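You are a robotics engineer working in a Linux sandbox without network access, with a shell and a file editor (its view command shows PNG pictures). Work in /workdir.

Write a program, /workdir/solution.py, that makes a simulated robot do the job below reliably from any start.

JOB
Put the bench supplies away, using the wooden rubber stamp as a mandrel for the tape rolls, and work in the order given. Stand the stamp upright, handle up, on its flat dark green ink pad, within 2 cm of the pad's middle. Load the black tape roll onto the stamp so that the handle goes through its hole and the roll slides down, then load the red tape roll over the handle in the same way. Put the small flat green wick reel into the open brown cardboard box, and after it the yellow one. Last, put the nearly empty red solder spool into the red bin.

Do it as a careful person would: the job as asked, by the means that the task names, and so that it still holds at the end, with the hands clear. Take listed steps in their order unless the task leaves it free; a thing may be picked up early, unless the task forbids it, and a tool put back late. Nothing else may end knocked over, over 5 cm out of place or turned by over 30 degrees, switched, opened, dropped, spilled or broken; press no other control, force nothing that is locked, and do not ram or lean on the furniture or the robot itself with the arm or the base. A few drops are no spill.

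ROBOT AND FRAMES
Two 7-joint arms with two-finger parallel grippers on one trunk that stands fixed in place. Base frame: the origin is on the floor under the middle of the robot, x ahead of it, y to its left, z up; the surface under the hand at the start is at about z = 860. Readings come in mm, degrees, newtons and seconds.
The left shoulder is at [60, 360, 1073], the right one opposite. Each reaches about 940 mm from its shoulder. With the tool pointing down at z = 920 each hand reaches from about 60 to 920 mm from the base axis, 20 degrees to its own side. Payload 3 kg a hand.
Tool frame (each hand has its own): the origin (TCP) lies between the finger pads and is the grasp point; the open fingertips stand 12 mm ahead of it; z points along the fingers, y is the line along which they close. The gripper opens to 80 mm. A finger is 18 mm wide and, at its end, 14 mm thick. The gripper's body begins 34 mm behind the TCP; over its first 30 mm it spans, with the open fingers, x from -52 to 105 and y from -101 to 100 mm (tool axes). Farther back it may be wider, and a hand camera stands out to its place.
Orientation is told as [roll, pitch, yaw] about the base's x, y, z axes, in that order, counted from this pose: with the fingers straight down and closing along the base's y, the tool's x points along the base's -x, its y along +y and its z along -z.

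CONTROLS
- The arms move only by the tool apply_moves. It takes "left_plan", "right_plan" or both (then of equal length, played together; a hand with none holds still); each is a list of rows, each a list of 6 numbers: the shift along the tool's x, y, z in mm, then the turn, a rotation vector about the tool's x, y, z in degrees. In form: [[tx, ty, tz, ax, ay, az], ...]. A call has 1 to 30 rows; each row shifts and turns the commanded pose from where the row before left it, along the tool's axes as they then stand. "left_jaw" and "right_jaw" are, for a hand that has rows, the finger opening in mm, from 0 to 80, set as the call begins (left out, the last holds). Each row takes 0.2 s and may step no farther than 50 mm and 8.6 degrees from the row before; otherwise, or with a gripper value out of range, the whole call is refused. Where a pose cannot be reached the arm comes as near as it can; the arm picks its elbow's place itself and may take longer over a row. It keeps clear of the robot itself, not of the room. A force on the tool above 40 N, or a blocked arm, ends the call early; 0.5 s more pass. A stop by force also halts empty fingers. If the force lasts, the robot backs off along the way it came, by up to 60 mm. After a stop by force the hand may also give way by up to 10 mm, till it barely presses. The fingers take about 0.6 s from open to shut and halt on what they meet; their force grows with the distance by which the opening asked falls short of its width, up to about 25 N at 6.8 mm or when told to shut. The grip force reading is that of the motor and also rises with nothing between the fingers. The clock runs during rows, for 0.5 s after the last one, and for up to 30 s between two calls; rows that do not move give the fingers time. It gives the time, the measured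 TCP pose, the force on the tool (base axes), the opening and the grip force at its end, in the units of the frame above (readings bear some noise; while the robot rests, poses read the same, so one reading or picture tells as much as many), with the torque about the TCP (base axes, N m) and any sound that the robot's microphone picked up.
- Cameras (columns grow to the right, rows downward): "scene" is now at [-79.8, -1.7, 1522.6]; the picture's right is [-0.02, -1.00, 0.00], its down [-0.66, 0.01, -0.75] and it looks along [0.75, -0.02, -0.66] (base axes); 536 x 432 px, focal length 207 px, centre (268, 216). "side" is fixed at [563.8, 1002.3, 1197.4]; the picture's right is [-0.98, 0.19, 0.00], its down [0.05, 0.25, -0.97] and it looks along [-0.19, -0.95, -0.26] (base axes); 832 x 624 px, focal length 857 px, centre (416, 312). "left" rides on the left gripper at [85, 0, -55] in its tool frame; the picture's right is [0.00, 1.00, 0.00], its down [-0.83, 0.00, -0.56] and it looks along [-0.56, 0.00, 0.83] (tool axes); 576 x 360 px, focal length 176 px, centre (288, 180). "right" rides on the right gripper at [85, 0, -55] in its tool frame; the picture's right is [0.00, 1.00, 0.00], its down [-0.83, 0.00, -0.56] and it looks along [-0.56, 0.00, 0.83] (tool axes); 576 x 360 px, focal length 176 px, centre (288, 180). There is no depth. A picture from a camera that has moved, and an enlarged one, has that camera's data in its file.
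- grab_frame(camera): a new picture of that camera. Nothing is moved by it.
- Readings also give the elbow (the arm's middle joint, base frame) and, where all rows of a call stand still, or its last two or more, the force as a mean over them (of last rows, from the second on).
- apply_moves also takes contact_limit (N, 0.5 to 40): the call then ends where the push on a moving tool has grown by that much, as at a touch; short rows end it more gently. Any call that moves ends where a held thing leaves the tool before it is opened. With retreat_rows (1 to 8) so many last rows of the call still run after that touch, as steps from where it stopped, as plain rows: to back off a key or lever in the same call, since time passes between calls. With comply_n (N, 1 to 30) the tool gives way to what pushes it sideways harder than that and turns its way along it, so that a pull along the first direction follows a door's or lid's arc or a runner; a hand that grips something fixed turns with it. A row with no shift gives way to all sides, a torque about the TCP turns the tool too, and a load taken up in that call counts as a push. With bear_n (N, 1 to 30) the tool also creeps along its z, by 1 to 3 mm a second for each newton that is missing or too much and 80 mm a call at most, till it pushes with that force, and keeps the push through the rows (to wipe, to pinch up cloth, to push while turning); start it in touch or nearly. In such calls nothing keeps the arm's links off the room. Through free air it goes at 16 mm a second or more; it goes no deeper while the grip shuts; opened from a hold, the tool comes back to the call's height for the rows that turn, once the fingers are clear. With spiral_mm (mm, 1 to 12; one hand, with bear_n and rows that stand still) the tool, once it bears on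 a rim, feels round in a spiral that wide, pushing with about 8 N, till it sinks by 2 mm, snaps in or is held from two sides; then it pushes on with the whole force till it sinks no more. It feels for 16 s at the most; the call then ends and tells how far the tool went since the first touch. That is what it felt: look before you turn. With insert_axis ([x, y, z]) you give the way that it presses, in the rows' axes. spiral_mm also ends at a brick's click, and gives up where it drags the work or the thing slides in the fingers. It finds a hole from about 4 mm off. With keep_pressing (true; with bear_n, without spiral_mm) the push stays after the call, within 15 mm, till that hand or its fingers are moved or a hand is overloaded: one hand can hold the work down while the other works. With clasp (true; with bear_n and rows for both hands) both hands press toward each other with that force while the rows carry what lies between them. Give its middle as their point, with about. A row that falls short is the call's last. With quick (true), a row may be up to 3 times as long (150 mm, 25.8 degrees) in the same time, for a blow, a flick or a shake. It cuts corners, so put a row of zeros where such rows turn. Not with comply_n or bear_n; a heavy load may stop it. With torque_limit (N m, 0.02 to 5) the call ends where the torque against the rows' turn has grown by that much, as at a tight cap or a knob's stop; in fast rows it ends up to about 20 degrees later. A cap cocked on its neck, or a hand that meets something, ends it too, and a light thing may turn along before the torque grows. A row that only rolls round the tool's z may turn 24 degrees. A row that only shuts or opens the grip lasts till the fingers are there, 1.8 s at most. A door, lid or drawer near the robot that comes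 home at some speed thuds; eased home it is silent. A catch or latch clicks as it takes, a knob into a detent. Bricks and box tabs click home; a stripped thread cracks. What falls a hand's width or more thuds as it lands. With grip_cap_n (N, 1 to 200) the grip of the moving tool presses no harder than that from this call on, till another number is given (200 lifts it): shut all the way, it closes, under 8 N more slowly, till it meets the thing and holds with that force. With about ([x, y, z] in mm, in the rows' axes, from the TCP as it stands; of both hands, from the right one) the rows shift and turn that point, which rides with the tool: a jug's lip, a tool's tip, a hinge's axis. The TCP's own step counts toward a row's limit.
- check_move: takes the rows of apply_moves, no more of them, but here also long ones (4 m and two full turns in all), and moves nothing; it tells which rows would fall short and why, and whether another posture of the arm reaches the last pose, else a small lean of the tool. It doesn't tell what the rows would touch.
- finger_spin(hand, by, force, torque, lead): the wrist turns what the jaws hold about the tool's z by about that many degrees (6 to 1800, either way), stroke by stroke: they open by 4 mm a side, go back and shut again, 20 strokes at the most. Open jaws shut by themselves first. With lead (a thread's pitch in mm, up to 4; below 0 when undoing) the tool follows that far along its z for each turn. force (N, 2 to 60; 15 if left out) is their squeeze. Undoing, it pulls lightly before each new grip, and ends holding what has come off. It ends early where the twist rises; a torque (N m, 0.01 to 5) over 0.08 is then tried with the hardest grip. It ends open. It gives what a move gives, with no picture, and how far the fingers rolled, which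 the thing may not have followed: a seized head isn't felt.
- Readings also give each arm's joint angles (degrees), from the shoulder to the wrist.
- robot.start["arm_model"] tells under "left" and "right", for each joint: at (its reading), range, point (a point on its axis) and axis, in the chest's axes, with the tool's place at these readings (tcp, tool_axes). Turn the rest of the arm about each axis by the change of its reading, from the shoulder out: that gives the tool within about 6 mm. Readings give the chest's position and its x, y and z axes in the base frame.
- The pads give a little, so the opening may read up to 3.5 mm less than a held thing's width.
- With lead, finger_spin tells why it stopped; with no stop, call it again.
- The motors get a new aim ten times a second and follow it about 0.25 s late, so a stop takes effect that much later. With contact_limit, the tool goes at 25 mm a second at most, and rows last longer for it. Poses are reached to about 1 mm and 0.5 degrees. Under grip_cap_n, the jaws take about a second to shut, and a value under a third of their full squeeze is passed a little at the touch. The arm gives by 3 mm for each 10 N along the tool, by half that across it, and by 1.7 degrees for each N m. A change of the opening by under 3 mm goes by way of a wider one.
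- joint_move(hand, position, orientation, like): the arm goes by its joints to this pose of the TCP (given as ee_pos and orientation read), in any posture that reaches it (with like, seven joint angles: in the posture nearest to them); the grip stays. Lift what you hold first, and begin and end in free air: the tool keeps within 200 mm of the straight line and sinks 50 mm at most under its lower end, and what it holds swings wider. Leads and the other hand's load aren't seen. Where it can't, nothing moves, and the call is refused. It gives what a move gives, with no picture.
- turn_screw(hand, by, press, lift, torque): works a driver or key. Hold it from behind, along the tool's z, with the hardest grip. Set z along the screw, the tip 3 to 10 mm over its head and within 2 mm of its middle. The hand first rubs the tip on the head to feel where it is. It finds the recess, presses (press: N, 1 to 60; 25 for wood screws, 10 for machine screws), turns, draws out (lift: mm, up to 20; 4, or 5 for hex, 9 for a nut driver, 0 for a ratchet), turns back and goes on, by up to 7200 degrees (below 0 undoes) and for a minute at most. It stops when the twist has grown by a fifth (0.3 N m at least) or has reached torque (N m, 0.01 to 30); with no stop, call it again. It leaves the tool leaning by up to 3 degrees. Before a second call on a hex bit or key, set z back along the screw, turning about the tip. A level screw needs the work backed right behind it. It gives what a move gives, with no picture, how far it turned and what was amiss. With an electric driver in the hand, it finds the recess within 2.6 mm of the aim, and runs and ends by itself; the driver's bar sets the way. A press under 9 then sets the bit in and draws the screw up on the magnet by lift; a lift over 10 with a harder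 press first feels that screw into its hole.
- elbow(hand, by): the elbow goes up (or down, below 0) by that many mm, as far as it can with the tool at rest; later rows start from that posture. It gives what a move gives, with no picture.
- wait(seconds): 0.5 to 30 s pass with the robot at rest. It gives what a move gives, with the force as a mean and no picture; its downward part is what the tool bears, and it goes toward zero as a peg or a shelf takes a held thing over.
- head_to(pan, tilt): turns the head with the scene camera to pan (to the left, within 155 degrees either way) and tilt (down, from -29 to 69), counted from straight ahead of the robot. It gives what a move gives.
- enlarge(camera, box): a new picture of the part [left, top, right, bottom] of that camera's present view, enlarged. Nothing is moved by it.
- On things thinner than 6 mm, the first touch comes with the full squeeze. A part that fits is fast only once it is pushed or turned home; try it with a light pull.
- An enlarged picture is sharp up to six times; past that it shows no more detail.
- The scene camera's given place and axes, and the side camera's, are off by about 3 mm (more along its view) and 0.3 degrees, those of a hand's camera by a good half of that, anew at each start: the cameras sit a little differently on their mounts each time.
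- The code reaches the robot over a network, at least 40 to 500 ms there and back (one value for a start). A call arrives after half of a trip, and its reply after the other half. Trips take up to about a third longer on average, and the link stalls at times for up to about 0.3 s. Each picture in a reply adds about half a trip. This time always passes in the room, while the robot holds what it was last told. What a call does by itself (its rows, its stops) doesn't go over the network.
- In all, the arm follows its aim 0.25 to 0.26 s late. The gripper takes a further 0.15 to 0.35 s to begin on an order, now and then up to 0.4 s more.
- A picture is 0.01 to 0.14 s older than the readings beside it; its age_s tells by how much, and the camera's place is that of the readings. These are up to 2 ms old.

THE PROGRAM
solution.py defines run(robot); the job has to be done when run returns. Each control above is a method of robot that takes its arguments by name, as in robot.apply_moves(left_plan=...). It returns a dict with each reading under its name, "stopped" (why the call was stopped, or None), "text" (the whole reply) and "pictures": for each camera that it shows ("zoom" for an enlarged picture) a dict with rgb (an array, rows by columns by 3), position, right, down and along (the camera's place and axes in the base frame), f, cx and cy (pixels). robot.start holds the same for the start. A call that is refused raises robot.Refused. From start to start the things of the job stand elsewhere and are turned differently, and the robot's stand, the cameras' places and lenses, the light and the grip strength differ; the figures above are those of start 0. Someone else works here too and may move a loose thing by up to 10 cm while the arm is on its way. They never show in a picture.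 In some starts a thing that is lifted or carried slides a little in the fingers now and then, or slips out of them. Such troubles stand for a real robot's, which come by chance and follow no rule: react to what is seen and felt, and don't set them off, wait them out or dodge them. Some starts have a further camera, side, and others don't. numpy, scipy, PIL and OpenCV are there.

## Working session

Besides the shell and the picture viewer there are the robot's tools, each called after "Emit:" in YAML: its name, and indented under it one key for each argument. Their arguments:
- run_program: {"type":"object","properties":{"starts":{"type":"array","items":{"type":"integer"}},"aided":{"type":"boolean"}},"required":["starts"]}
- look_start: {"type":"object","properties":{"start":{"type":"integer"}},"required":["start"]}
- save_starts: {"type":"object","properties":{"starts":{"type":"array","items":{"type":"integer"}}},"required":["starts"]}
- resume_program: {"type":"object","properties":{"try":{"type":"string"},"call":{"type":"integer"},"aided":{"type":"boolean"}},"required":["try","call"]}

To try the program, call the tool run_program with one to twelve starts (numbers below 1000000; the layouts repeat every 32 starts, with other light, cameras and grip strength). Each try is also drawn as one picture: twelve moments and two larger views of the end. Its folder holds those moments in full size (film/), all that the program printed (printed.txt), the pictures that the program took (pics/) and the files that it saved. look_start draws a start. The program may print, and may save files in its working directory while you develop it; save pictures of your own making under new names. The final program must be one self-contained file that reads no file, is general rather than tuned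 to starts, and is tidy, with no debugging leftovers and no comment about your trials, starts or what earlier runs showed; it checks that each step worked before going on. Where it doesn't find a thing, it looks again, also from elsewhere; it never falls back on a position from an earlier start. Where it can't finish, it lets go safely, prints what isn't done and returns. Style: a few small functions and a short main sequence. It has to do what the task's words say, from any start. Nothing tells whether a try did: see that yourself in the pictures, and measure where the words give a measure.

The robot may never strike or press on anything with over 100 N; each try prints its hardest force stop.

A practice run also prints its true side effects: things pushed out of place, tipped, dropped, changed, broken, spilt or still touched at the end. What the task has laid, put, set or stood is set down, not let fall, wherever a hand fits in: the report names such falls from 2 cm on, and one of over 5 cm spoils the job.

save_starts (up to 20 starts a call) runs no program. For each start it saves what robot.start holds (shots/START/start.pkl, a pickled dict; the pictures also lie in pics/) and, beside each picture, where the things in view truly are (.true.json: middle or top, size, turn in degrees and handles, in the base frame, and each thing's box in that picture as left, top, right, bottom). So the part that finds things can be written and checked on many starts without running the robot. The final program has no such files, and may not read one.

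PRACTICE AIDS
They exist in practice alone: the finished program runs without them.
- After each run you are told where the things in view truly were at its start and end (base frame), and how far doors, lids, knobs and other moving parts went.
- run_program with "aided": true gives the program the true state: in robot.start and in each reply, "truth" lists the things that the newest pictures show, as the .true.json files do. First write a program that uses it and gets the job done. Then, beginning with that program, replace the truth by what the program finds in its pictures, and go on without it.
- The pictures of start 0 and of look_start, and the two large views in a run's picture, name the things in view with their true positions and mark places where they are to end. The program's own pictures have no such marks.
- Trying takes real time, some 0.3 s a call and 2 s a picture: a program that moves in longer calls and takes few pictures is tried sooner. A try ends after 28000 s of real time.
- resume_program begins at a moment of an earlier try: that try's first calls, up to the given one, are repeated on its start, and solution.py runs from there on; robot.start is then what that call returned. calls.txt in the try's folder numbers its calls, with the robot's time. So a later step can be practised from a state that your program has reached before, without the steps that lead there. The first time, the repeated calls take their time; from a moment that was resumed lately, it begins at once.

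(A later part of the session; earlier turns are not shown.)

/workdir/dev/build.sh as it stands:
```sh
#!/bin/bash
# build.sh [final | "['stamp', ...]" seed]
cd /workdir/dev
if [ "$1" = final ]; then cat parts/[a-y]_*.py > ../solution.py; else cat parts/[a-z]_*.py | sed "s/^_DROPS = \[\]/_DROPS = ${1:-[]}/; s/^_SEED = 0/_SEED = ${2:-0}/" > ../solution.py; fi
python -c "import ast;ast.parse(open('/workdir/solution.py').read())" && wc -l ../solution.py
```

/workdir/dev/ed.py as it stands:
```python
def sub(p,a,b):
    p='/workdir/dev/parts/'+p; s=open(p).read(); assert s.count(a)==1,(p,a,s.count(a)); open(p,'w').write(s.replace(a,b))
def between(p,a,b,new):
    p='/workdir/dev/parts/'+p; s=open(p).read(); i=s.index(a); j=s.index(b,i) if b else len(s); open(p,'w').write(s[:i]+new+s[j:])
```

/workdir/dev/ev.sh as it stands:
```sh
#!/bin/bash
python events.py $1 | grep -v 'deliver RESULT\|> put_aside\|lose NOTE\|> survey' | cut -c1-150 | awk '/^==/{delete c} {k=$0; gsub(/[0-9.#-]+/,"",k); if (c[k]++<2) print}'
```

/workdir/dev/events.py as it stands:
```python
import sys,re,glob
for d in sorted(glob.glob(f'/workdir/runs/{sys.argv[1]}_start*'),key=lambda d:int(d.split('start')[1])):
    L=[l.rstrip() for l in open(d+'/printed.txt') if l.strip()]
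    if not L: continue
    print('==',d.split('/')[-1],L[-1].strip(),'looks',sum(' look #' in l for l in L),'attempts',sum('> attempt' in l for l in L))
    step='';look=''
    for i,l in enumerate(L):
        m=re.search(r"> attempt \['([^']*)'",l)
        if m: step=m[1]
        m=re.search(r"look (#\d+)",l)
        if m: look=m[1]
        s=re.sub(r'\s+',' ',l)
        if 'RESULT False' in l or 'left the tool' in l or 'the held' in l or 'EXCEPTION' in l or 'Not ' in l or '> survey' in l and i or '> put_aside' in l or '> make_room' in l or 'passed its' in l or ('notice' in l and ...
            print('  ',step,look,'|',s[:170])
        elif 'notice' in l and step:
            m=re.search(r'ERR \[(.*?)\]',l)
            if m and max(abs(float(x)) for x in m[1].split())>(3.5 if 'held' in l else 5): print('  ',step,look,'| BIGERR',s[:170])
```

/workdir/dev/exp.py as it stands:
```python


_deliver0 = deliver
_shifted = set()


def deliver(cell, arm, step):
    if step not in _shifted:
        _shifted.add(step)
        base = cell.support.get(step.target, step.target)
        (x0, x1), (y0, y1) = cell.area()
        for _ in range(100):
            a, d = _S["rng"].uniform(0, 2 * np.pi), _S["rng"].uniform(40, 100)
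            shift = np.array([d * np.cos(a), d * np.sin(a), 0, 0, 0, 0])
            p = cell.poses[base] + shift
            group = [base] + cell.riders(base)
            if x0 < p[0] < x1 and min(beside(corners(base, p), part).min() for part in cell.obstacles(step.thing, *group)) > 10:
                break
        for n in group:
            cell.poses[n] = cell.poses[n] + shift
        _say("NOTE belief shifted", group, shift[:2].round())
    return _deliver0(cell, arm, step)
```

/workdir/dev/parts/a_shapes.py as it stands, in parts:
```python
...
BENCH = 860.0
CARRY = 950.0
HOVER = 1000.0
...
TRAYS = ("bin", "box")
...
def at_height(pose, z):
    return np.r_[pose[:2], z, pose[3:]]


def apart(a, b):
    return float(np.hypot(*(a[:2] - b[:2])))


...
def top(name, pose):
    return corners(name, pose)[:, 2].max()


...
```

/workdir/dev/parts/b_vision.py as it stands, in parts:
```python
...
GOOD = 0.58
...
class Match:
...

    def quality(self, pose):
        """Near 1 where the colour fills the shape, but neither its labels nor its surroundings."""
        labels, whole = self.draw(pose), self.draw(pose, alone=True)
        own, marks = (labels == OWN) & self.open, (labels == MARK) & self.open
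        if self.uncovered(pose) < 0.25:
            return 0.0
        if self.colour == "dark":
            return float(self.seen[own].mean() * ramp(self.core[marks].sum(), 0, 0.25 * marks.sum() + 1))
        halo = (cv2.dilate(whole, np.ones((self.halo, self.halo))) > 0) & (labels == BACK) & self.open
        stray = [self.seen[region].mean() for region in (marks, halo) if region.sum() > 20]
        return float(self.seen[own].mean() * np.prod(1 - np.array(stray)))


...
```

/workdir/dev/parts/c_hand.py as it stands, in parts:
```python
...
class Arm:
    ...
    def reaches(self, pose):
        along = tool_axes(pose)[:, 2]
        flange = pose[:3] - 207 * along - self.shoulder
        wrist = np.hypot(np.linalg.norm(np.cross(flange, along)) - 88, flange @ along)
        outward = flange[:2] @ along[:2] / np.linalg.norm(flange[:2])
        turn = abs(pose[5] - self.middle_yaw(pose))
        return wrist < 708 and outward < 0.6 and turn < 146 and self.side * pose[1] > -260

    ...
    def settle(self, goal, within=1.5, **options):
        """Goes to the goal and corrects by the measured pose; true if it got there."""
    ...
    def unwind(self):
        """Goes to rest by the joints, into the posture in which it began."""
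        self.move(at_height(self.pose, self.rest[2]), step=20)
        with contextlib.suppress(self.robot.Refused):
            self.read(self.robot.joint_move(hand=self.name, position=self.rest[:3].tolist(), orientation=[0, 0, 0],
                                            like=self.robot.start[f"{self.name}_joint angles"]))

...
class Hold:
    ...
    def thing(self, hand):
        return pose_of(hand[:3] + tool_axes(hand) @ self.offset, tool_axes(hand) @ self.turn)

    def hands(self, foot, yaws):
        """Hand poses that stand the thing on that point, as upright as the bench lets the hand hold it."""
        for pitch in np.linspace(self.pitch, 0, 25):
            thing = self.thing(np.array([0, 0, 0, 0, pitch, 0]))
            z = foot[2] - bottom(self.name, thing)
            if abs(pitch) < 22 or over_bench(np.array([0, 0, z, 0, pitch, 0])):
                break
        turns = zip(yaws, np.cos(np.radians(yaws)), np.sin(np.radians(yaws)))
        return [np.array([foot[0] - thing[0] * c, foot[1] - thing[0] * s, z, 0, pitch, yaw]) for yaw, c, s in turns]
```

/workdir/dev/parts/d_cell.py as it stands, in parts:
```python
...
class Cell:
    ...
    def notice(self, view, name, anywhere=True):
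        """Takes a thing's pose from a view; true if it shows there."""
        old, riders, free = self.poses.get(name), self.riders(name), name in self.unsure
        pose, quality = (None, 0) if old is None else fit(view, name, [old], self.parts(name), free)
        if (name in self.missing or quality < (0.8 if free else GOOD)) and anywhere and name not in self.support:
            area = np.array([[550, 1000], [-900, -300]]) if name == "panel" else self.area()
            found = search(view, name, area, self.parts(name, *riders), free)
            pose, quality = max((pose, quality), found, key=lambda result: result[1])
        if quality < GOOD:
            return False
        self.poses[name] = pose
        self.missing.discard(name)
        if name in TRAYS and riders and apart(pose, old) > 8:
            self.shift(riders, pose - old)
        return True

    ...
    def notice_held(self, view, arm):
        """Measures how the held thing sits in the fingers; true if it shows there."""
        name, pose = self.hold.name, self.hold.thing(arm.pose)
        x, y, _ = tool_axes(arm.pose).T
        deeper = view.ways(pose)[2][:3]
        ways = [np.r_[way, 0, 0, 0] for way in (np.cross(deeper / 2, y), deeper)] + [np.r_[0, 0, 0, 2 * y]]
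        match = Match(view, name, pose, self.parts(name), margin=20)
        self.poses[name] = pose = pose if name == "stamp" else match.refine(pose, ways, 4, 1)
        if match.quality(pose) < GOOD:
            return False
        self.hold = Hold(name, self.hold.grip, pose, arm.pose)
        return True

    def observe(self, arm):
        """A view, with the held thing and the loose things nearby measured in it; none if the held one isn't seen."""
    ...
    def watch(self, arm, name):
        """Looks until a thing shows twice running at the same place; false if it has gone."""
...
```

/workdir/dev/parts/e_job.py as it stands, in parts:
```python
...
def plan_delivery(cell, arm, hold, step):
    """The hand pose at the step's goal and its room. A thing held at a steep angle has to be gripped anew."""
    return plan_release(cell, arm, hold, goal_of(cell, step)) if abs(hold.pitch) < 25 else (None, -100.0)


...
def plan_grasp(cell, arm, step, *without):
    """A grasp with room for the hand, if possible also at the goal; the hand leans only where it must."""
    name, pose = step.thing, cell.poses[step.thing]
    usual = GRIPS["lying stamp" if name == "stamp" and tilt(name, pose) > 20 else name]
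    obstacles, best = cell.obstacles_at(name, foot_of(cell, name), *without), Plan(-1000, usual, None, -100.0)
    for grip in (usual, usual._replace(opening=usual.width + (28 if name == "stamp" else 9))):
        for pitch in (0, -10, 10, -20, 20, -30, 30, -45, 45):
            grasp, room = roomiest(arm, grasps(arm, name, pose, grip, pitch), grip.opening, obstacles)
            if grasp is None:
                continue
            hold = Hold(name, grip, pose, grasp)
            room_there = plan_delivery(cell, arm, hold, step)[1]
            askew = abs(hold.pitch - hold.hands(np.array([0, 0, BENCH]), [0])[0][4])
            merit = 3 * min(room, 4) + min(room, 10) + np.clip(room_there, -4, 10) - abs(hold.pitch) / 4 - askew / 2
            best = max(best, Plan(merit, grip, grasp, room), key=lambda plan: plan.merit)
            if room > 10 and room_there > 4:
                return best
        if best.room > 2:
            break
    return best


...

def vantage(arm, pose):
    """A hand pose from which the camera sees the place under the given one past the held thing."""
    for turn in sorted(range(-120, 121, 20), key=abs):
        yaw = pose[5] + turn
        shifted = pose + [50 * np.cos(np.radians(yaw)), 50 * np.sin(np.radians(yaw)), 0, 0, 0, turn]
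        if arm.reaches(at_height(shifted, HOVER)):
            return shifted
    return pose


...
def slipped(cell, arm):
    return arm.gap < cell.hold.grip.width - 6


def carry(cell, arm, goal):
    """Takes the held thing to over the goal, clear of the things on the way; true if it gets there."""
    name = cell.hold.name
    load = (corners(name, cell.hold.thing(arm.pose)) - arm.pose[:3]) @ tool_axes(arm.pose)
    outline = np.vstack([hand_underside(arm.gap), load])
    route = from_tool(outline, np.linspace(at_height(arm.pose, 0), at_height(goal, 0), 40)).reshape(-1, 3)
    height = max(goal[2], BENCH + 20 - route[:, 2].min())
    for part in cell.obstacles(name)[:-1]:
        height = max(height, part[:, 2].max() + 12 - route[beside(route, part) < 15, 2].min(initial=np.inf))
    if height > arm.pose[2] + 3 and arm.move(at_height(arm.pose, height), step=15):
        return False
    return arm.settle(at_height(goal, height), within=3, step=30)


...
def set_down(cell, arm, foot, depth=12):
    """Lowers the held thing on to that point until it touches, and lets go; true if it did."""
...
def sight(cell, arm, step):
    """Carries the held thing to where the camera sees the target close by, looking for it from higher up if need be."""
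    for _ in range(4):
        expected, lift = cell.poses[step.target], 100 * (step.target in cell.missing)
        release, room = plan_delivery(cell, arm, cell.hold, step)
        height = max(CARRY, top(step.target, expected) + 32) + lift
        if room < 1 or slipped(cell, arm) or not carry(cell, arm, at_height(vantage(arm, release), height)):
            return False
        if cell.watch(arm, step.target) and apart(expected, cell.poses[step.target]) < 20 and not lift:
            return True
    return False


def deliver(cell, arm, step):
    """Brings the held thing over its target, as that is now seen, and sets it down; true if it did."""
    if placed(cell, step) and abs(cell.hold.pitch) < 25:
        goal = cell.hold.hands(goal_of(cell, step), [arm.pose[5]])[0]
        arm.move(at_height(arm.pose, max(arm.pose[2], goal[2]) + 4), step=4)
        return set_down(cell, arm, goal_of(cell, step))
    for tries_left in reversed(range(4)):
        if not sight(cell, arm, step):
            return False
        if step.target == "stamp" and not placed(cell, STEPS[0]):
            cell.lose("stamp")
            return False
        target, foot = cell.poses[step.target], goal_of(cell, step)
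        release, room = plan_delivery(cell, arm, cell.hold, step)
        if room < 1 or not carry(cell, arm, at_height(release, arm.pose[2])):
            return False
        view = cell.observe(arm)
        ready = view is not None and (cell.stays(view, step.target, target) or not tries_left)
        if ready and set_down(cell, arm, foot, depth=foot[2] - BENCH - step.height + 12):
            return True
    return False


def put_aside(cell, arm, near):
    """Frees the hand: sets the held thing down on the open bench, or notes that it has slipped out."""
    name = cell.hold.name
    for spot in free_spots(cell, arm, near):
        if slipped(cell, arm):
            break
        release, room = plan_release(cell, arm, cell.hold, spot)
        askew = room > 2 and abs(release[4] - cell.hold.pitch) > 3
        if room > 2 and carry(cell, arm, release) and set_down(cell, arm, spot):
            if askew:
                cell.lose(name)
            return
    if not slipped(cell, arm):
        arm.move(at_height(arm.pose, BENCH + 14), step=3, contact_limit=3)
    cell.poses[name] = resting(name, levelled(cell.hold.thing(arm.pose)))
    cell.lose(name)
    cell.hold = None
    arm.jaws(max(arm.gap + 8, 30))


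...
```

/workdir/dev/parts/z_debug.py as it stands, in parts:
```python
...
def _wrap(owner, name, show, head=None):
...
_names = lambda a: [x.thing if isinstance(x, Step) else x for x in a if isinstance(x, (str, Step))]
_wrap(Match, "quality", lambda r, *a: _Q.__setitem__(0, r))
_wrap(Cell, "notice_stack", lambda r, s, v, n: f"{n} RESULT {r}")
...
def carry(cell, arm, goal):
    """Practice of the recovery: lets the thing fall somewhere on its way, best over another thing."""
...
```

```bash
cd /workdir/dev; cat > e1.py <<'EOF'
from ed import *
sub('b_vision.py', '''    def quality(self, pose):
        """Near 1 where the colour fills the shape, but neither its labels nor its surroundings."""''',
'''    def quality(self, pose, held=False):
        """Near 1 where the colour fills the shape, but not its labels nor, unless it is held, its surroundings."""''')
sub('b_vision.py', '''for region in (marks, halo) if region.sum() > 20]''', '''for region in ([marks] if held else [marks, halo]) if region.sum() > 20]''')
sub('d_cell.py', '''        if match.quality(pose) < GOOD:
            return False
        self.hold''', '''        if match.quality(pose, held=True) < GOOD:
            return False
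        self.hold''')
sub('d_cell.py', '''        if (name in self.missing or quality < (0.8 if free else GOOD)) and anywhere and name not in self.support:
''', '''        doubtful = name in self.missing or quality < (0.82 if free or name in TRAYS else GOOD)
        if doubtful and anywhere and name not in self.support:
''')
between('e_job.py', 'def vantage(', '\n\n# ----', '''def vantage(arm, pose, ahead):
    """A hand pose in reach, that far ahead of the given one, so that the camera sees past the held thing."""
    for turn in sorted(range(-120, 121, 20), key=abs):
        yaw = np.radians(pose[5] + turn)
        shifted = pose + [ahead * np.cos(yaw), ahead * np.sin(yaw), 0, 0, 0, turn]
        if arm.reaches(at_height(shifted, max(pose[2], HOVER))):
            return shifted
    return at_height(pose, min(pose[2], HOVER))
''')
between('e_job.py', '        expected, lift = ', '\n\ndef deliver', '''        expected, lost = cell.poses[step.target], step.target in cell.missing
        release, room = plan_delivery(cell, arm, cell.hold, step)
        if room < 1 or slipped(cell, arm):
            return False
        height = max(CARRY, top(step.target, expected) + 32) + 100 * lost
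        if not carry(cell, arm, vantage(arm, at_height(release, height), 10 if lost else 50)):
            return False
        if cell.watch(arm, step.target) and apart(expected, cell.poses[step.target]) < 20 and not lost:
            return True
    return False
''')
sub('e_job.py', '''    return arm.settle(at_height(goal, height), within=3, step=30)
''', '''    if arm.settle(at_height(goal, height), within=3, step=30):
        return True
    if not slipped(cell, arm):
        arm.unwind()
    return False
''')
sub('e_job.py', '''        askew = room > 2 and abs(release[4] - cell.hold.pitch) > 3
        if room > 2 and carry(cell, arm, release) and set_down(cell, arm, spot):
''', '''        if room < 2 or not carry(cell, arm, release):
            continue
        cell.observe(arm)
        askew = cell.hold.askew() > 3
        if set_down(cell, arm, spot):
''')
sub('e_job.py', '''            askew = abs(hold.pitch - hold.hands(np.array([0, 0, BENCH]), [0])[0][4])
            merit = 3 * min(room, 4) + min(room, 10) + np.clip(room_there, -4, 10) - abs(hold.pitch) / 4 - askew / 2
''', '''            ease = 3 * min(room, 4) + min(room, 10) + np.clip(room_there, -4, 10)
            merit = ease - abs(hold.pitch) / 4 - hold.askew() / 2
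''')
sub('c_hand.py', '''for yaw, c, s in turns]
''', '''for yaw, c, s in turns]

    def askew(self):
        """How far from upright the thing is when it is set on the bench."""
        return abs(self.pitch - self.hands(np.array([0, 0, BENCH]), [0])[0][4])
''')
sub('z_debug.py', '''_wrap(Match, "quality", lambda r, *a: ''', '''_wrap(Match, "quality", lambda r, *a, **k: ''')
EOF
python e1.py; ./build.sh; awk 'length>120' parts/[a-y]*; grep -h -B3 "notice [a-z ]* True q 0.[56]" ../runs/021_*/printed.txt ../runs/017_*/printed.txt | grep -v plan_grasp | cut -c1-150 | head -70
```

```text
1134 ../solution.py
   6.5  search pad q 0.74
   6.5  notice pad True q 0.74 [665.6 124.9 865.2   0.    0.   49.3] ERR [ 1.6 -0.1  0.2] tilt 0/0
   6.5  search green reel q 0.63
   6.5  notice green reel True q 0.63 [613.5 -29.6 864.5   0.    0.    0. ] ERR [ 0.5 -0.6  0.5] tilt 0/0
   6.5  search yellow reel q 0.69
   6.5  notice yellow reel True q 0.69 [538.1  69.1 864.5   0.    0.    0. ] ERR [ 0.1 -0.9  0.5] tilt 0/0
--
   6.5  search spool q 0.85
   6.5  notice spool True q 0.85 [ 508.6 -321.2  881.2    0.     0.     0. ] ERR [-0.4 -0.2  0.1] tilt 0/0
   6.5  search red tape q 0.61
   6.5  notice red tape True q 0.61 [609.3 364.2 869.5   0.    0.    0. ] ERR [1.3 2.2 0.5] tilt 0/0
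--
   6.5  search pad q 0.79
   6.5  notice pad True q 0.79 [668.2  85.5 865.2   0.   -0.  -12.7] ERR [2.2 0.5 0.2] tilt 0/0
   6.5  search green reel q 0.64
   6.5  notice green reel True q 0.64 [721.9  -5.1 864.5   0.    0.    0. ] ERR [ 0.9 -0.1  0.5] tilt 0/0
   6.5  search yellow reel q 0.63
   6.5  notice yellow reel True q 0.63 [604.8  -3.2 864.5   0.    0.    0. ] ERR [-0.2 -0.2  0.5] tilt 0/0
--
   6.9  search pad q 0.77
   6.9  notice pad True q 0.77 [666.5 103.  865.2   0.   -0.   89.8] ERR [ 0.5 -0.   0.2] tilt 0/0
   6.9  search green reel q 0.62
   6.9  notice green reel True q 0.62 [656.4  -6.7 864.5   0.    0.    0. ] ERR [-0.6 -0.7  0.5] tilt 0/0
   6.9  search yellow reel q 0.58
   6.9  notice yellow reel True q 0.58 [550.2  17.5 864.5   0.    0.    0. ] ERR [-0.8 -0.5  0.5] tilt 0/0
--
   6.7  search pad q 0.86
   6.7  notice pad True q 0.86 [514.3 178.1 865.2   0.   -0.   20.1] ERR [1.3 3.1 0.2] tilt 0/0
   6.7  search green reel q 0.69
   6.7  notice green reel True q 0.69 [666.9 -15.2 864.5   0.    0.    0. ] ERR [0.9 1.8 0.5] tilt 0/0
--
   4.0  search pad q 0.79
   4.0  notice pad True q 0.79 [699.8 -68.2 865.2   0.    0.   56.8] ERR [1.8 0.8 0.2] tilt 0/0
   4.0  search green reel q 0.67
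   4.0  notice green reel True q 0.67 [ 567.4 -232.   864.5    0.     0.     0. ] ERR [0.4 0.  0.5] tilt 0/0
--
   7.1  search pad q 0.84
   7.1  notice pad True q 0.84 [667.6 315.3 865.2   0.   -0.   63.8] ERR [0.6 0.3 0.2] tilt 0/0
   7.1  search green reel q 0.63
   7.1  notice green reel True q 0.63 [625.9  84.3 864.5   0.    0.    0. ] ERR [0.9 0.3 0.5] tilt 0/0
--
   5.2  search pad q 0.79
   5.2  notice pad True q 0.79 [641.3 201.3 865.2   0.   -0.  -10. ] ERR [-0.7  1.3  0.2] tilt 0/0
   5.2  search green reel q 0.61
   5.2  notice green reel True q 0.61 [ 741.9 -135.1  864.5    0.     0.     0. ] ERR [-0.1  0.9  0.5] tilt 0/0
--
  10.0  search pad q 0.78
  10.0  notice pad True q 0.78 [686.2 206.9 865.2   0.   -0.    2.2] ERR [ 0.2 -4.1  0.2] tilt 0/0
  10.0  search green reel q 0.64
  10.0  notice green reel True q 0.64 [692.7 -46.5 864.5   0.    0.    0. ] ERR [-0.3 -1.5  0.5] tilt 0/0
```

```bash
cd /workdir/dev; ./build.sh; cat exp.py >> ../solution.py; wc -l ../solution.py
```

```text
1134 ../solution.py
1156 ../solution.py
```

Emit:
run_program:
  starts: [97,100,131,137,143,148]
  aided: true

```text
start 97: the program ran to its end; ended at 283 s after 165 calls; force stops 0; side effects: none; picture: runs/024_start97/film.png
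truly, at the start (base frame, mm): rubber stamp middle [698.0, -29.0, 890.0], turned -63.0 degrees; ink pad middle [676.0, 78.0, 865.0], turned -119.0 degrees; insulating tape middle [581.0, 230.0, 869.0], turned 132.0 degrees; insulating tape middle [695.0, 265.0, 869.0], turned -86.0 degrees; desoldering wick reel middle [598.0, -35.0, 864.0], turned -4.0 degrees; shipping box middle [657.0, -161.0, 880.0], turned -145.0 degrees; desoldering wick reel middle [497.0, -82.0, 864.0], turned 31.0 degrees; nearly empty solder spool middle [476.0, -257.0, 881.0], turned -149.0 degrees; reject bin middle [561.0, -464.0, 877.0], turned -160.0 degrees; hold-down bar middle [808.0, 141.0, 944.0], slid to -0.1 (shut 0.0, open 14.0); belt switch middle [775.0, -395.0, 924.0], turned to 50.0 degrees (shut 0.0, open 100.0); stopper switch middle [775.0, -450.0, 924.0], turned to 0.0 degrees (shut 0.0, open 90.0); solar panel middle [872.0, 143.0, 918.0], turned -90.0 degrees; clamp switch middle [775.0, -505.0, 924.0], turned to 0.0 degrees (shut 0.0, open 90.0); soldering pallet middle [872.0, 143.0, 914.0], turned -90.0 degrees; reset button middle [775.0, -560.0, 917.0], slid to -0.0 (shut 0.0, open 4.0)
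truly, at the end (base frame, mm): rubber stamp middle [674.0, 77.0, 900.0], turned -62.0 degrees; ink pad middle [676.0, 78.0, 865.0], turned -119.0 degrees; insulating tape middle [673.0, 77.0, 893.0], turned 133.0 degrees; insulating tape middle [676.0, 78.0, 912.0], turned -77.0 degrees; desoldering wick reel middle [658.0, -161.0, 868.0], turned 11.0 degrees; shipping box middle [657.0, -161.0, 880.0], turned -145.0 degrees; desoldering wick reel middle [658.0, -160.0, 877.0], turned 28.0 degrees; nearly empty solder spool middle [562.0, -464.0, 885.0], turned -158.0 degrees; reject bin middle [561.0, -464.0, 877.0], turned -160.0 degrees; clamp switch middle [775.0, -505.0, 924.0], turned to 0.0 degrees (shut 0.0, open 90.0); stopper switch middle [775.0, -450.0, 924.0], turned to 0.0 degrees (shut 0.0, open 90.0); belt switch middle [775.0, -395.0, 924.0], turned to 50.0 degrees (shut 0.0, open 100.0); reset button middle [775.0, -560.0, 917.0], slid to -0.0 (shut 0.0, open 4.0); main switch middle [775.0, -615.0, 923.0], turned to 90.0 degrees (shut 0.0, open 90.0)
truly, parts that move: hold-down bar slides from 0 (shut) to 14 (open) mm: -0.1 at the start, -0.1 to -0.1 on the way, -0.1 at the end; belt switch turns from 0 (shut) to 100 (open) degrees: 50 at the start, 50 to 50 on the way, 50 at the end; stopper switch turns from 0 (shut) to 90 (open) degrees: 0 at the start, 0 to 0 on the way, 0 at the end; clamp switch turns from 0 (shut) to 90 (open) degrees: 0 at the start, 0 to 0 on the way, 0 at the end; reset button slides from 0 (shut) to 4 (open) mm: -0 at the start, -0 to -0 on the way, -0 at the end; main switch turns from 0 (shut) to 90 (open) degrees: 90 at the start, 90 to 90 on the way, 90 at the end; emergency stop button slides from 0 (shut) to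 8 (open) mm: 0 at the start, 0 to 0 on the way, 0 at the end; dross drawer slides from 0 (shut) to 42 (open) mm: 0 at the start, 0 to 0 on the way, 0 at the end

start 100: the program ran to its end; ended at 252 s after 172 calls; force stops 0; side effects: none; picture: runs/024_start100/film.png
truly, at the start (base frame, mm): rubber stamp middle [541.0, 24.0, 890.0], turned 147.0 degrees; ink pad middle [692.0, -16.0, 865.0], turned 69.0 degrees; insulating tape middle [605.0, 299.0, 869.0], turned 86.0 degrees; insulating tape middle [588.0, 408.0, 869.0], turned -46.0 degrees; desoldering wick reel middle [613.0, 108.0, 864.0], turned -32.0 degrees; shipping box middle [726.0, -148.0, 880.0], turned -2.0 degrees; desoldering wick reel middle [606.0, -3.0, 864.0], turned 164.0 degrees; nearly empty solder spool middle [541.0, -321.0, 881.0], turned 70.0 degrees; reject bin middle [711.0, -317.0, 877.0], turned 105.0 degrees; hold-down bar middle [858.0, 191.0, 944.0], slid to -0.1 (shut 0.0, open 14.0)
truly, at the end (base frame, mm): rubber stamp middle [692.0, -16.0, 900.0], turned 141.0 degrees; ink pad middle [692.0, -16.0, 865.0], turned 69.0 degrees; insulating tape middle [691.0, -11.0, 893.0], turned 42.0 degrees; insulating tape middle [692.0, -16.0, 912.0], turned 30.0 degrees; desoldering wick reel middle [725.0, -150.0, 868.0], turned 30.0 degrees; shipping box middle [726.0, -148.0, 880.0], turned -2.0 degrees; desoldering wick reel middle [724.0, -147.0, 877.0], turned 148.0 degrees; nearly empty solder spool middle [713.0, -316.0, 885.0], turned 0.0 degrees; reject bin middle [711.0, -317.0, 877.0], turned 105.0 degrees
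truly, parts that move: hold-down bar slides from 0 (shut) to 14 (open) mm: -0.1 at the start, -0.1 to -0.1 on the way, -0.1 at the end; stopper switch turns from 0 (shut) to 90 (open) degrees: 0 at the start, 0 to 0 on the way, 0 at the end; belt switch turns from 0 (shut) to 100 (open) degrees: 50 at the start, 50 to 50 on the way, 50 at the end; clamp switch turns from 0 (shut) to 90 (open) degrees: 0 at the start, 0 to 0 on the way, 0 at the end; reset button slides from 0 (shut) to 4 (open) mm: -0 at the start, -0 to -0 on the way, -0 at the end; main switch turns from 0 (shut) to 90 (open) degrees: 90 at the start, 90 to 90 on the way, 90 at the end; dross drawer slides from 0 (shut) to 42 (open) mm: 0 at the start, 0 to 0 on the way, 0 at the end; rear brass brush turns from 0 (shut) to 360 (open) degrees: 0 at the start, 0 to 0 on the way, 0 at the end

start 131: the program ran to its end; ended at 269 s after 170 calls; force stops 0; side effects: none; picture: runs/024_start131/film.png
truly, at the start (base frame, mm): rubber stamp middle [689.0, -34.0, 890.0], turned -21.0 degrees; ink pad middle [656.0, 188.0, 865.0], turned -113.0 degrees; insulating tape middle [608.0, 398.0, 869.0], turned -115.0 degrees; insulating tape middle [479.0, 241.0, 869.0], turned -22.0 degrees; desoldering wick reel middle [663.0, 72.0, 864.0], turned -41.0 degrees; shipping box middle [650.0, -250.0, 880.0], turned -2.0 degrees; desoldering wick reel middle [613.0, -39.0, 864.0], turned 124.0 degrees; nearly empty solder spool middle [534.0, -335.0, 881.0], turned 115.0 degrees; reject bin middle [559.0, -462.0, 877.0], turned 9.0 degrees; hold-down bar middle [808.0, 241.0, 944.0], slid to -0.1 (shut 0.0, open 14.0); belt switch middle [775.0, -295.0, 924.0], turned to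 50.0 degrees (shut 0.0, open 100.0); stopper switch middle [775.0, -350.0, 924.0], turned to 0.0 degrees (shut 0.0, open 90.0); solar panel middle [872.0, 243.0, 918.0], turned -90.0 degrees; soldering pallet middle [872.0, 243.0, 914.0], turned -90.0 degrees; clamp switch middle [775.0, -405.0, 924.0], turned to 0.0 degrees (shut 0.0, open 90.0)
truly, at the end (base frame, mm): rubber stamp middle [654.0, 189.0, 900.0], turned -21.0 degrees; ink pad middle [656.0, 188.0, 865.0], turned -113.0 degrees; insulating tape middle [653.0, 189.0, 893.0], turned -129.0 degrees; insulating tape middle [653.0, 189.0, 912.0], turned -22.0 degrees; desoldering wick reel middle [652.0, -253.0, 868.0], turned 22.0 degrees; shipping box middle [650.0, -250.0, 880.0], turned -2.0 degrees; desoldering wick reel middle [650.0, -249.0, 877.0], turned 124.0 degrees; nearly empty solder spool middle [559.0, -462.0, 885.0], turned 96.0 degrees; reject bin middle [559.0, -462.0, 877.0], turned 9.0 degrees; main switch middle [775.0, -515.0, 923.0], turned to 90.0 degrees (shut 0.0, open 90.0); emergency stop button middle [775.0, -580.0, 939.0], slid to 0.0 (shut 0.0, open 8.0); reset button middle [775.0, -460.0, 917.0], slid to -0.0 (shut 0.0, open 4.0); clamp switch middle [775.0, -405.0, 924.0], turned to 0.0 degrees (shut 0.0, open 90.0); stopper switch middle [775.0, -350.0, 924.0], turned to 0.0 degrees (shut 0.0, open 90.0)
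truly, parts that move: hold-down bar slides from 0 (shut) to 14 (open) mm: -0.1 at the start, -0.1 to -0.1 on the way, -0.1 at the end; belt switch turns from 0 (shut) to 100 (open) degrees: 50 at the start, 50 to 50 on the way, 50 at the end; stopper switch turns from 0 (shut) to 90 (open) degrees: 0 at the start, 0 to 0 on the way, 0 at the end; clamp switch turns from 0 (shut) to 90 (open) degrees: 0 at the start, 0 to 0 on the way, 0 at the end; reset button slides from 0 (shut) to 4 (open) mm: -0 at the start, -0 to -0 on the way, -0 at the end; main switch turns from 0 (shut) to 90 (open) degrees: 90 at the start, 90 to 90 on the way, 90 at the end; emergency stop button slides from 0 (shut) to 8 (open) mm: 0 at the start, 0 to 0 on the way, 0 at the end; dross drawer slides from 0 (shut) to 42 (open) mm: 0 at the start, 0 to 0 on the way, 0 at the end

start 137: the program ran to its end; ended at 283 s after 175 calls; force stops 0; side effects: none; picture: runs/024_start137/film.png
truly, at the start (base frame, mm): rubber stamp middle [545.0, 81.0, 890.0], turned -131.0 degrees; ink pad middle [554.0, 262.0, 865.0], turned -20.0 degrees; insulating tape middle [698.0, 245.0, 869.0], turned 35.0 degrees; insulating tape middle [697.0, 106.0, 869.0], turned -113.0 degrees; desoldering wick reel middle [461.0, 46.0, 864.0], turned 76.0 degrees; shipping box middle [675.0, -91.0, 880.0], turned -116.0 degrees; desoldering wick reel middle [607.0, 21.0, 864.0], turned -171.0 degrees; nearly empty solder spool middle [492.0, -319.0, 881.0], turned 7.0 degrees; reject bin middle [603.0, -427.0, 877.0], turned 161.0 degrees; belt switch middle [775.0, -345.0, 924.0], turned to 50.0 degrees (shut 0.0, open 100.0); stopper switch middle [775.0, -400.0, 924.0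], turned to 0.0 degrees (shut 0.0, open 90.0); hold-down bar middle [808.0, 191.0, 944.0], slid to -0.1 (shut 0.0, open 14.0); clamp switch middle [775.0, -455.0, 924.0], turned to 0.0 degrees (shut 0.0, open 90.0); stopper rod middle [821.0, 256.0, 917.0], slid to -0.0 (shut 0.0, open 28.0); reset button middle [775.0, -510.0, 917.0], slid to -0.0 (shut 0.0, open 4.0); solar panel middle [872.0, 193.0, 918.0], turned -90.0 degrees
truly, at the end (base frame, mm): rubber stamp middle [554.0, 263.0, 900.0], turned -132.0 degrees; ink pad middle [554.0, 262.0, 865.0], turned -20.0 degrees; insulating tape middle [513.0, 454.0, 869.0], turned 37.0 degrees; insulating tape middle [697.0, 106.0, 869.0], turned -113.0 degrees; desoldering wick reel middle [461.0, 46.0, 864.0], turned 76.0 degrees; shipping box middle [675.0, -91.0, 880.0], turned -116.0 degrees; desoldering wick reel middle [607.0, 21.0, 864.0], turned -171.0 degrees; nearly empty solder spool middle [492.0, -319.0, 881.0], turned 7.0 degrees; reject bin middle [603.0, -427.0, 877.0], turned 161.0 degrees; clamp switch middle [775.0, -455.0, 924.0], turned to 0.0 degrees (shut 0.0, open 90.0); reset button middle [775.0, -510.0, 917.0], slid to -0.0 (shut 0.0, open 4.0); stopper switch middle [775.0, -400.0, 924.0], turned to 0.0 degrees (shut 0.0, open 90.0); main switch middle [775.0, -565.0, 923.0], turned to 90.0 degrees (shut 0.0, open 90.0); emergency stop button middle [775.0, -630.0, 939.0], slid to 0.0 (shut 0.0, open 8.0); belt switch middle [775.0, -345.0, 924.0], turned to 50.0 degrees (shut 0.0, open 100.0)
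truly, parts that move: belt switch turns from 0 (shut) to 100 (open) degrees: 50 at the start, 50 to 50 on the way, 50 at the end; stopper switch turns from 0 (shut) to 90 (open) degrees: 0 at the start, 0 to 0 on the way, 0 at the end; hold-down bar slides from 0 (shut) to 14 (open) mm: -0.1 at the start, -0.1 to -0.1 on the way, -0.1 at the end; clamp switch turns from 0 (shut) to 90 (open) degrees: 0 at the start, 0 to 0 on the way, 0 at the end; stopper rod slides from 0 (shut) to 28 (open) mm: -0 at the start, -0 to -0 on the way, -0 at the end; reset button slides from 0 (shut) to 4 (open) mm: -0 at the start, -0 to -0 on the way, -0 at the end; main switch turns from 0 (shut) to 90 (open) degrees: 90 at the start, 90 to 90 on the way, 90 at the end; emergency stop button slides from 0 (shut) to 8 (open) mm: 0 at the start, 0 to 0 on the way, 0 at the end

start 143: the program ran to its end; ended at 240 s after 155 calls; force stops 0; side effects: none; picture: runs/024_start143/film.png
truly, at the start (base frame, mm): rubber stamp middle [696.0, -58.0, 890.0], turned 138.0 degrees; ink pad middle [667.0, 315.0, 865.0], turned -115.0 degrees; insulating tape middle [640.0, 412.0, 869.0], turned 164.0 degrees; insulating tape middle [566.0, 219.0, 869.0], turned 125.0 degrees; desoldering wick reel middle [625.0, 84.0, 864.0], turned 78.0 degrees; shipping box middle [584.0, -198.0, 880.0], turned -174.0 degrees; desoldering wick reel middle [576.0, -101.0, 864.0], turned -32.0 degrees; nearly empty solder spool middle [707.0, -337.0, 881.0], turned -86.0 degrees; reject bin middle [633.0, -553.0, 877.0], turned -119.0 degrees; hold-down bar middle [858.0, 191.0, 944.0], slid to -0.1 (shut 0.0, open 14.0)
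truly, at the end (base frame, mm): rubber stamp middle [668.0, 315.0, 900.0], turned 138.0 degrees; ink pad middle [667.0, 315.0, 865.0], turned -115.0 degrees; insulating tape middle [668.0, 315.0, 893.0], turned 163.0 degrees; insulating tape middle [670.0, 316.0, 912.0], turned 125.0 degrees; desoldering wick reel middle [583.0, -200.0, 868.0], turned 145.0 degrees; shipping box middle [584.0, -198.0, 880.0], turned -174.0 degrees; desoldering wick reel middle [585.0, -197.0, 877.0], turned -42.0 degrees; nearly empty solder spool middle [633.0, -553.0, 885.0], turned -166.0 degrees; reject bin middle [633.0, -553.0, 877.0], turned -119.0 degrees
truly, parts that move: hold-down bar slides from 0 (shut) to 14 (open) mm: -0.1 at the start, -0.1 to -0.1 on the way, -0.1 at the end; stopper switch turns from 0 (shut) to 90 (open) degrees: 0 at the start, 0 to 0 on the way, 0 at the end; belt switch turns from 0 (shut) to 100 (open) degrees: 50 at the start, 50 to 50 on the way, 50 at the end; clamp switch turns from 0 (shut) to 90 (open) degrees: 0 at the start, 0 to 0 on the way, 0 at the end; reset button slides from 0 (shut) to 4 (open) mm: -0 at the start, -0 to -0 on the way, -0 at the end; main switch turns from 0 (shut) to 90 (open) degrees: 90 at the start, 90 to 90 on the way, 90 at the end; front brass brush turns from 0 (shut) to 360 (open) degrees: 0 at the start, 0 to 0 on the way, 0 at the end; dross drawer slides from 0 (shut) to 42 (open) mm: 0 at the start, 0 to 0 on the way, 0 at the end

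start 148: the program ran to its end; ended at 441 s after 236 calls; force stops 0; side effects: none; picture: runs/024_start148/film.png
truly, at the start (base frame, mm): rubber stamp middle [475.0, -101.0, 890.0], turned -96.0 degrees; ink pad middle [698.0, -69.0, 865.0], turned -122.0 degrees; insulating tape middle [683.0, 288.0, 869.0], turned 178.0 degrees; insulating tape middle [598.0, 396.0, 869.0], turned -177.0 degrees; desoldering wick reel middle [567.0, -232.0, 864.0], turned -164.0 degrees; shipping box middle [684.0, -196.0, 880.0], turned 27.0 degrees; desoldering wick reel middle [463.0, 87.0, 864.0], turned -59.0 degrees; nearly empty solder spool middle [480.0, -391.0, 881.0], turned -60.0 degrees; reject bin middle [545.0, -548.0, 877.0], turned -39.0 degrees; belt switch middle [775.0, -345.0, 924.0], turned to 50.0 degrees (shut 0.0, open 100.0); stopper switch middle [775.0, -400.0, 924.0], turned to 0.0 degrees (shut 0.0, open 90.0); hold-down bar middle [808.0, 191.0, 944.0], slid to -0.1 (shut 0.0, open 14.0); clamp switch middle [775.0, -455.0, 924.0], turned to 0.0 degrees (shut 0.0, open 90.0); reset button middle [775.0, -510.0, 917.0], slid to -0.0 (shut 0.0, open 4.0); main switch middle [775.0, -565.0, 923.0], turned to 90.0 degrees (shut 0.0, open 90.0); solar panel middle [872.0, 193.0, 918.0], turned -90.0 degrees
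truly, at the end (base frame, mm): rubber stamp middle [696.0, -68.0, 900.0], turned -72.0 degrees; ink pad middle [698.0, -69.0, 865.0], turned -122.0 degrees; insulating tape middle [695.0, -68.0, 893.0], turned -63.0 degrees; insulating tape middle [698.0, -67.0, 912.0], turned -177.0 degrees; desoldering wick reel middle [684.0, -195.0, 868.0], turned 161.0 degrees; shipping box middle [684.0, -196.0, 880.0], turned 27.0 degrees; desoldering wick reel middle [686.0, -198.0, 877.0], turned -88.0 degrees; nearly empty solder spool middle [546.0, -547.0, 885.0], turned 75.0 degrees; reject bin middle [545.0, -548.0, 877.0], turned -39.0 degrees; clamp switch middle [775.0, -455.0, 924.0], turned to 0.0 degrees (shut 0.0, open 90.0); reset button middle [775.0, -510.0, 917.0], slid to -0.0 (shut 0.0, open 4.0); stopper switch middle [775.0, -400.0, 924.0], turned to 0.0 degrees (shut 0.0, open 90.0); main switch middle [775.0, -565.0, 923.0], turned to 90.0 degrees (shut 0.0, open 90.0); emergency stop button middle [775.0, -630.0, 939.0], slid to 0.0 (shut 0.0, open 8.0); belt switch middle [775.0, -345.0, 924.0], turned to 50.0 degrees (shut 0.0, open 100.0)
truly, parts that move: belt switch turns from 0 (shut) to 100 (open) degrees: 50 at the start, 50 to 50 on the way, 50 at the end; stopper switch turns from 0 (shut) to 90 (open) degrees: 0 at the start, 0 to 0 on the way, 0 at the end; hold-down bar slides from 0 (shut) to 14 (open) mm: -0.1 at the start, -0.1 to -0.1 on the way, -0.1 at the end; clamp switch turns from 0 (shut) to 90 (open) degrees: 0 at the start, 0 to 0 on the way, 0 at the end; reset button slides from 0 (shut) to 4 (open) mm: -0 at the start, -0 to -0 on the way, -0 at the end; main switch turns from 0 (shut) to 90 (open) degrees: 90 at the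 start, 90 to 90 on the way, 90 at the end; emergency stop button slides from 0 (shut) to 8 (open) mm: 0 at the start, 0 to 0 on the way, 0 at the end; dross drawer slides from 0 (shut) to 42 (open) mm: 0 at the start, 0 to 0 on the way, 0 at the end
```

```bash
cd /workdir/dev; ./ev.sh 024 | cut -c1-200 | awk '/024_start137/,/024_start143/' | head -50;  awk '/#11 /,/#24 /' ../runs/024_start137/printed.txt | grep -v '^$' | cut -c1-200 | head -120
```

```text
== 024_start137 283.4  END cpu 92 looks 69 attempts 14
   stamp #4 |  29.6 NOTE belief shifted ['pad'] [39. 80.]
   black tape #14 |  67.6 NOTE belief shifted ['pad', 'stamp'] [85. 51.]
   black tape #15 |  71.2 notice stamp False q 0.96 [ 639.9 314. 900.5 0. 0. -133.8] ERR [85.9 51. 0.5] tilt 0/0
   black tape #15 |  71.2 notice_stack stamp RESULT False
   black tape #16 |  74.7 notice stamp False q 0.97 [ 639.9 314. 900.5 0. 0. -133.8] ERR [85.9 51. 0.5] tilt 0/0
   black tape #16 |  74.7 notice_stack stamp RESULT False
   black tape #20 | BIGERR  95.0 notice stamp True q 0.89 [552.1 259.4 890. 0. -0. 47.8] ERR [ -1.9 -3.6 -10. ] tilt 0/0
   stamp #21 | BIGERR  101.0 notice stamp True q 0.92 [560.7 264.1 890. 0. -0. 46.9] ERR [ 6.7 1.1 -10. ] tilt 0/0
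   stamp #22 | BIGERR  101.0 notice stamp True q 0.92 [560.4 264.1 890. 0. -0. 47. ] ERR [ 6.4 1.1 -10. ] tilt 0/0
   stamp #23 | BIGERR  104.5 notice stamp True q 0.86 [563.2 264.2 890. 0. -0. 47.5] ERR [ 9.2 1.2 -10. ] tilt 0/0
   stamp #24 |  110.2 pick RESULT False ['stamp']
   stamp #28 | BIGERR  117.6 notice stamp True q 0.84 [561.8 268.8 890. 0. -0. 49. ] ERR [ 7.8 5.8 -10. ] tilt 0/0
   stamp #28 |  123.4 pick RESULT False ['stamp']
   stamp #68 | Not done: stamp to pad
   stamp #68 | Not done: black tape to stamp
   stamp #68 | Not done: red tape to stamp
   stamp #68 | Not done: green reel to box
   stamp #68 | Not done: yellow reel to box
   stamp #68 | Not done: spool to bin
== 024_start143 239.8  END cpu 50 looks 53 attempts 6
  56.5      look #11 left mount [-0.1  0.6  2.1] n=2 call 34
  56.5      notice black tape True q 0.93 [698.1 245.2 869.5   0.    0.    0. ] ERR [0.1 0.2 0.5] tilt 0/0
  56.5      plan_grasp l black tape [698. 245. 879.   0. -20.   1.] open 80 room 8.7 merit 26
  59.9      move l [698.1 245.2 904.    0.  -20.    0.8] err [ 0.7  0.8 -0.5  0.2 -0.5 -0.3] gap 79.9 F [0.2, -0.4, 0.5] {'jaw': 80} 
  59.9      look #12 left mount [-0.1  0.6  2.1] n=2 call 36
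  59.9      notice black tape True q 0.89 [699.2 244.8 869.5   0.    0.    0. ] ERR [ 1.2 -0.2  0.5] tilt 0/0
  59.9      plan_grasp l black tape [699. 245. 879.   0. -20.   1.] open 80 room 7.6 merit 25
  62.8      move l [699.2 244.8 904.    0.  -20.    0.8] err [ 0.8 -0.2 -0.6  0.2  0.1  0.2] gap 79.9 F [0.1, -0.1, -0.5] {'jaw': 80} 
  64.4      move l [699.2 244.8 879.    0.  -20.    0.8] err [-0.2  0.5  0.9 -0.3  0.1 -0.1] gap 79.9 F [-0.4, 0.4, -0.8] {'step': 5, 'contact_limit': 6} 
  64.4      look #13 left mount [-0.1  0.6  2.1] n=2 call 39
  64.4      notice black tape True q 0.87 [701.9 243.9 869.5   0.    0.    0. ] ERR [ 3.9 -1.1  0.5] tilt 0/0
  64.4      look #14 left mount [-0.1  0.6  2.1] n=2 call 40
  64.4      notice black tape True q 0.87 [701.6 244.6 869.5   0.    0.    0. ] ERR [ 3.6 -0.4  0.5] tilt 0/0
  67.6      move l [699.  245.3 879.9  -0.3 -19.9   0.7] err [ 0.  -0.1  0.1  0.   0.1  0. ] gap 61.0 F [1.1, 0.2, 0.0] {'jaw': 0, 'grip_cap_n': 200} 
  67.6    pick RESULT True ['black tape']
  67.6    NOTE belief shifted ['pad', 'stamp'] [85. 51.]
  67.6    > deliver ['black tape']
  69.8      move l [699.  245.2 982.   -0.3 -19.8   0.7] err [-0.8 -0.2  0.6  0.   0.   0. ] gap 61.0 F [0.4, -0.6, 0.1] {'step': 15} 
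  71.2      move l [689.6 316.1 982.    0.  -19.8   2.5] err [-0.1 -0.   0.7  0.3 -0.1 -0.1] gap 61.0 F [0.2, 0.7, 0.2] {'step': 30} 
  71.2      look #15 left mount [-0.1  0.6  2.1] n=2 call 44
  71.2      notice_held black tape True q 0.96 off [ 3.7 -0.   8.6] pitch -19.4 ERR [-0.1  0.1  1.4] tilt 1/1
  71.2      notice stamp False q 0.96 [ 639.9  314.   900.5    0.     0.  -133.8] ERR [85.9 51.   0.5] tilt 0/0
  71.2      search stamp q 0.00
  71.2      notice_stack stamp RESULT False
  73.7      move l [ 689.5  316.1 1062.5    0.3  -19.9    2.4] err [-0.4  1.  -0.2  0.   0.  -0.1] gap 61.0 F [0.8, 0.1, -1.4] {'step': 15} 
  74.7      move l [ 650.5  314.5 1062.5    0.   -19.4    2.5] err [ 0.8 -1.2  0.2 -0.2 -0.2  0. ] gap 61.0 F [0.7, 0.1, -0.9] {'step': 30} 
  74.7      look #16 left mount [-0.1  0.6  2.1] n=2 call 47
  74.7      notice_held black tape True q 0.97 off [3.4 0.  9.1] pitch -20.3 ERR [1.2 0.3 1. ] tilt 1/0
  74.7      notice stamp False q 0.97 [ 639.9  314.   900.5    0.     0.  -133.8] ERR [85.9 51.   0.5] tilt 0/0
  74.7      search stamp q 0.00
  74.7      notice_stack stamp RESULT False
  76.3      move l [ 649.9  314.4 1062.5    0.   -20.3    2.5] err [-0.7  0.2  0.1  0.3  0.2 -0.1] gap 61.0 F [1.2, 1.5, -0.7] {'step': 30} 
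  76.3      look #17 left mount [-0.1  0.6  2.1] n=2 call 49
  76.3      notice_held black tape True q 0.97 off [2.8 0.  9.3] pitch -20.0 ERR [1.8 0.7 0.9] tilt 0/1
  76.3      notice stamp False q 0.97 [ 639.9  314.   900.5    0.     0.  -133.8] ERR [85.9 51.   0.5] tilt 0/0
  76.3      search stamp q 0.00
  76.3      notice_stack stamp RESULT False
  77.9      move l [ 649.3  314.4 1062.5    0.   -20.     2.5] err [-0.   0.3 -0.1 -0.3 -0.   0.1] gap 61.0 F [0.4, 0.1, -1.1] {'step': 30} 
  77.9      look #18 left mount [-0.1  0.6  2.1] n=2 call 51
  77.9      notice_held black tape True q 0.97 off [ 2.8 -0.   9.3] pitch -20.0 ERR [0.9 0.7 0.7] tilt 0/0
  77.9      notice stamp False q 0.97 [ 639.9  314.   900.5    0.     0.  -133.8] ERR [85.9 51.   0.5] tilt 0/0
  77.9      search stamp q 0.00
  77.9      notice_stack stamp RESULT False
  77.9    deliver RESULT False ['black tape']
  77.9    > put_aside []
  80.8      move l [512.9 454.8 961.8   0.  -20.    2.8] err [ 0.8  0.1 -0.7  0.2  0.1 -0. ] gap 61.0 F [0.4, 0.0, -0.7] {'step': 30} 
  80.8      look #19 left mount [-0.1  0.6  2.1] n=2 call 53
  80.8      notice_held black tape True q 0.97 off [2.6 0.  9.5] pitch -20.0 ERR [ 1.5 -0.   0.3] tilt 0/1
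  80.8      > set_down []
  81.9        move l [512.7 454.8 961.1   0.  -20.    2.8] err [ 0.   0.2 -0.1  0.1 -0.3  0.1] gap 61.0 F [-0.8, -0.1, 0.0] {} 
  86.3        move l [512.7 454.8 886.3   0.  -20.    2.8] err [-2.6 -0.1 -0.2 -0.2 -0.1  0.1] gap 61.0 F [0.1, -0.7, -1.1] {'step': 4, 'contact_limit': 3} 
  87.1        move l [512.7 454.8 886.3   0.  -20.    2.8] err [ 1.1 -0.9  0.5 -0.2 -0.1  0. ] gap 61.0 F [0.1, -0.2, 0.1] {'step': 4, 'contact_limit': 3} 
  89.3        move l [512.7 454.8 867.3   0.  -20.    2.8] err [ 0.7 -0.7 12.7 -0.2 -0.1  0.1] gap 61.0 F [0.5, -0.8, 0.7] {'step': 1, 'contact_limit': 2} STOP stopped in row 8 (left hand): the force 
  90.7        move l [513.4 454.1 880.   -0.2 -20.1   2.9] err [0.  0.1 0.  0.  0.  0. ] gap 68.8 F [-0.3, -0.7, 0.2] {'jaw': 69} 
  90.7      set_down RESULT True []
  90.7    put_aside RESULT None []
  90.7  attempt RESULT None ['black tape']
  90.7  > survey ['stamp']
  90.7  lose NOTE stamp
  92.5  move l [ 513.4  454.2 1000.    -0.2  -20.1    2.9] err [0.6 0.  0.  0.  0.  0. ] gap 68.8 F [0.8, 0.0, -1.3] {'step': 20} 
  95.0  move l [ 659.9  314.  1030.     0.     0.     0. ] err [-2.1  0.8  2.2  0.   0.  -0.1] gap 80.1 F [-0.2, 0.0, -0.5] {'jaw': 80} 
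  95.0  look #20 left mount [-0.4  0.7  2.3] n=3 call 61
  95.0  search stamp q 0.89
  95.0  notice stamp True q 0.89 [552.1 259.4 890.    0.   -0.   47.8] ERR [ -1.9  -3.6 -10. ] tilt 0/0
  95.0  survey RESULT True
  95.0  > attempt ['stamp']
  95.0    plan_grasp l stamp [552. 259. 888.   0.   0.   7.] open 50 room 43.8 merit 32
  95.0    plan_grasp r stamp [552. 259. 889.   0. -10.   9.] open 50 room 42.7 merit 16
  95.0    > pick ['stamp']
  95.0      plan_grasp l stamp [552. 259. 888.   0.   0.   7.] open 50 room 43.8 merit 32
 101.0      move l [ 552.1  259.4 1000.     0.     0.     7.4] err [ 2.1 -1.1 -1.6  0.1  0.3 -0. ] gap 80.1 F [-0.7, -0.2, -0.1] {'jaw': 80} 
 101.0      look #21 left mount [-0.5  0.7  2. ] n=4 call 63
 101.0      notice stamp True q 0.92 [560.7 264.1 890.    0.   -0.   46.9] ERR [  6.7   1.1 -10. ] tilt 0/0
 101.0      look #22 left mount [-0.5  0.6  1.6] n=5 call 64
 101.0      notice stamp True q 0.92 [560.4 264.1 890.    0.   -0.   47. ] ERR [  6.4   1.1 -10. ] tilt 0/0
 101.0      plan_grasp l stamp [560. 264. 888.   0.   0.   8.] open 50 room 35.9 merit 32
 103.4      move l [ 560.4  264.1 1000.     0.     0.     8.2] err [ 0.  -1.3  0.5  0.  -0.1  0. ] gap 80.1 F [-1.3, 0.4, -0.1] {'jaw': 80} 
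 104.5      move l [560.4 264.1 945.    0.    0.    8.2] err [-1.7  0.7 -1.3  0.  -0.1  0. ] gap 49.9 F [-0.4, 0.6, -0.5] {'jaw': 50} 
 104.5      look #23 left mount [-0.5  0.6  1.6] n=5 call 67
 104.5      notice stamp True q 0.86 [563.2 264.2 890.    0.   -0.   47.5] ERR [  9.2   1.2 -10. ] tilt 0/0
 104.5      look #24 left mount [-0.5  0.6  1.6] n=5 call 68
```

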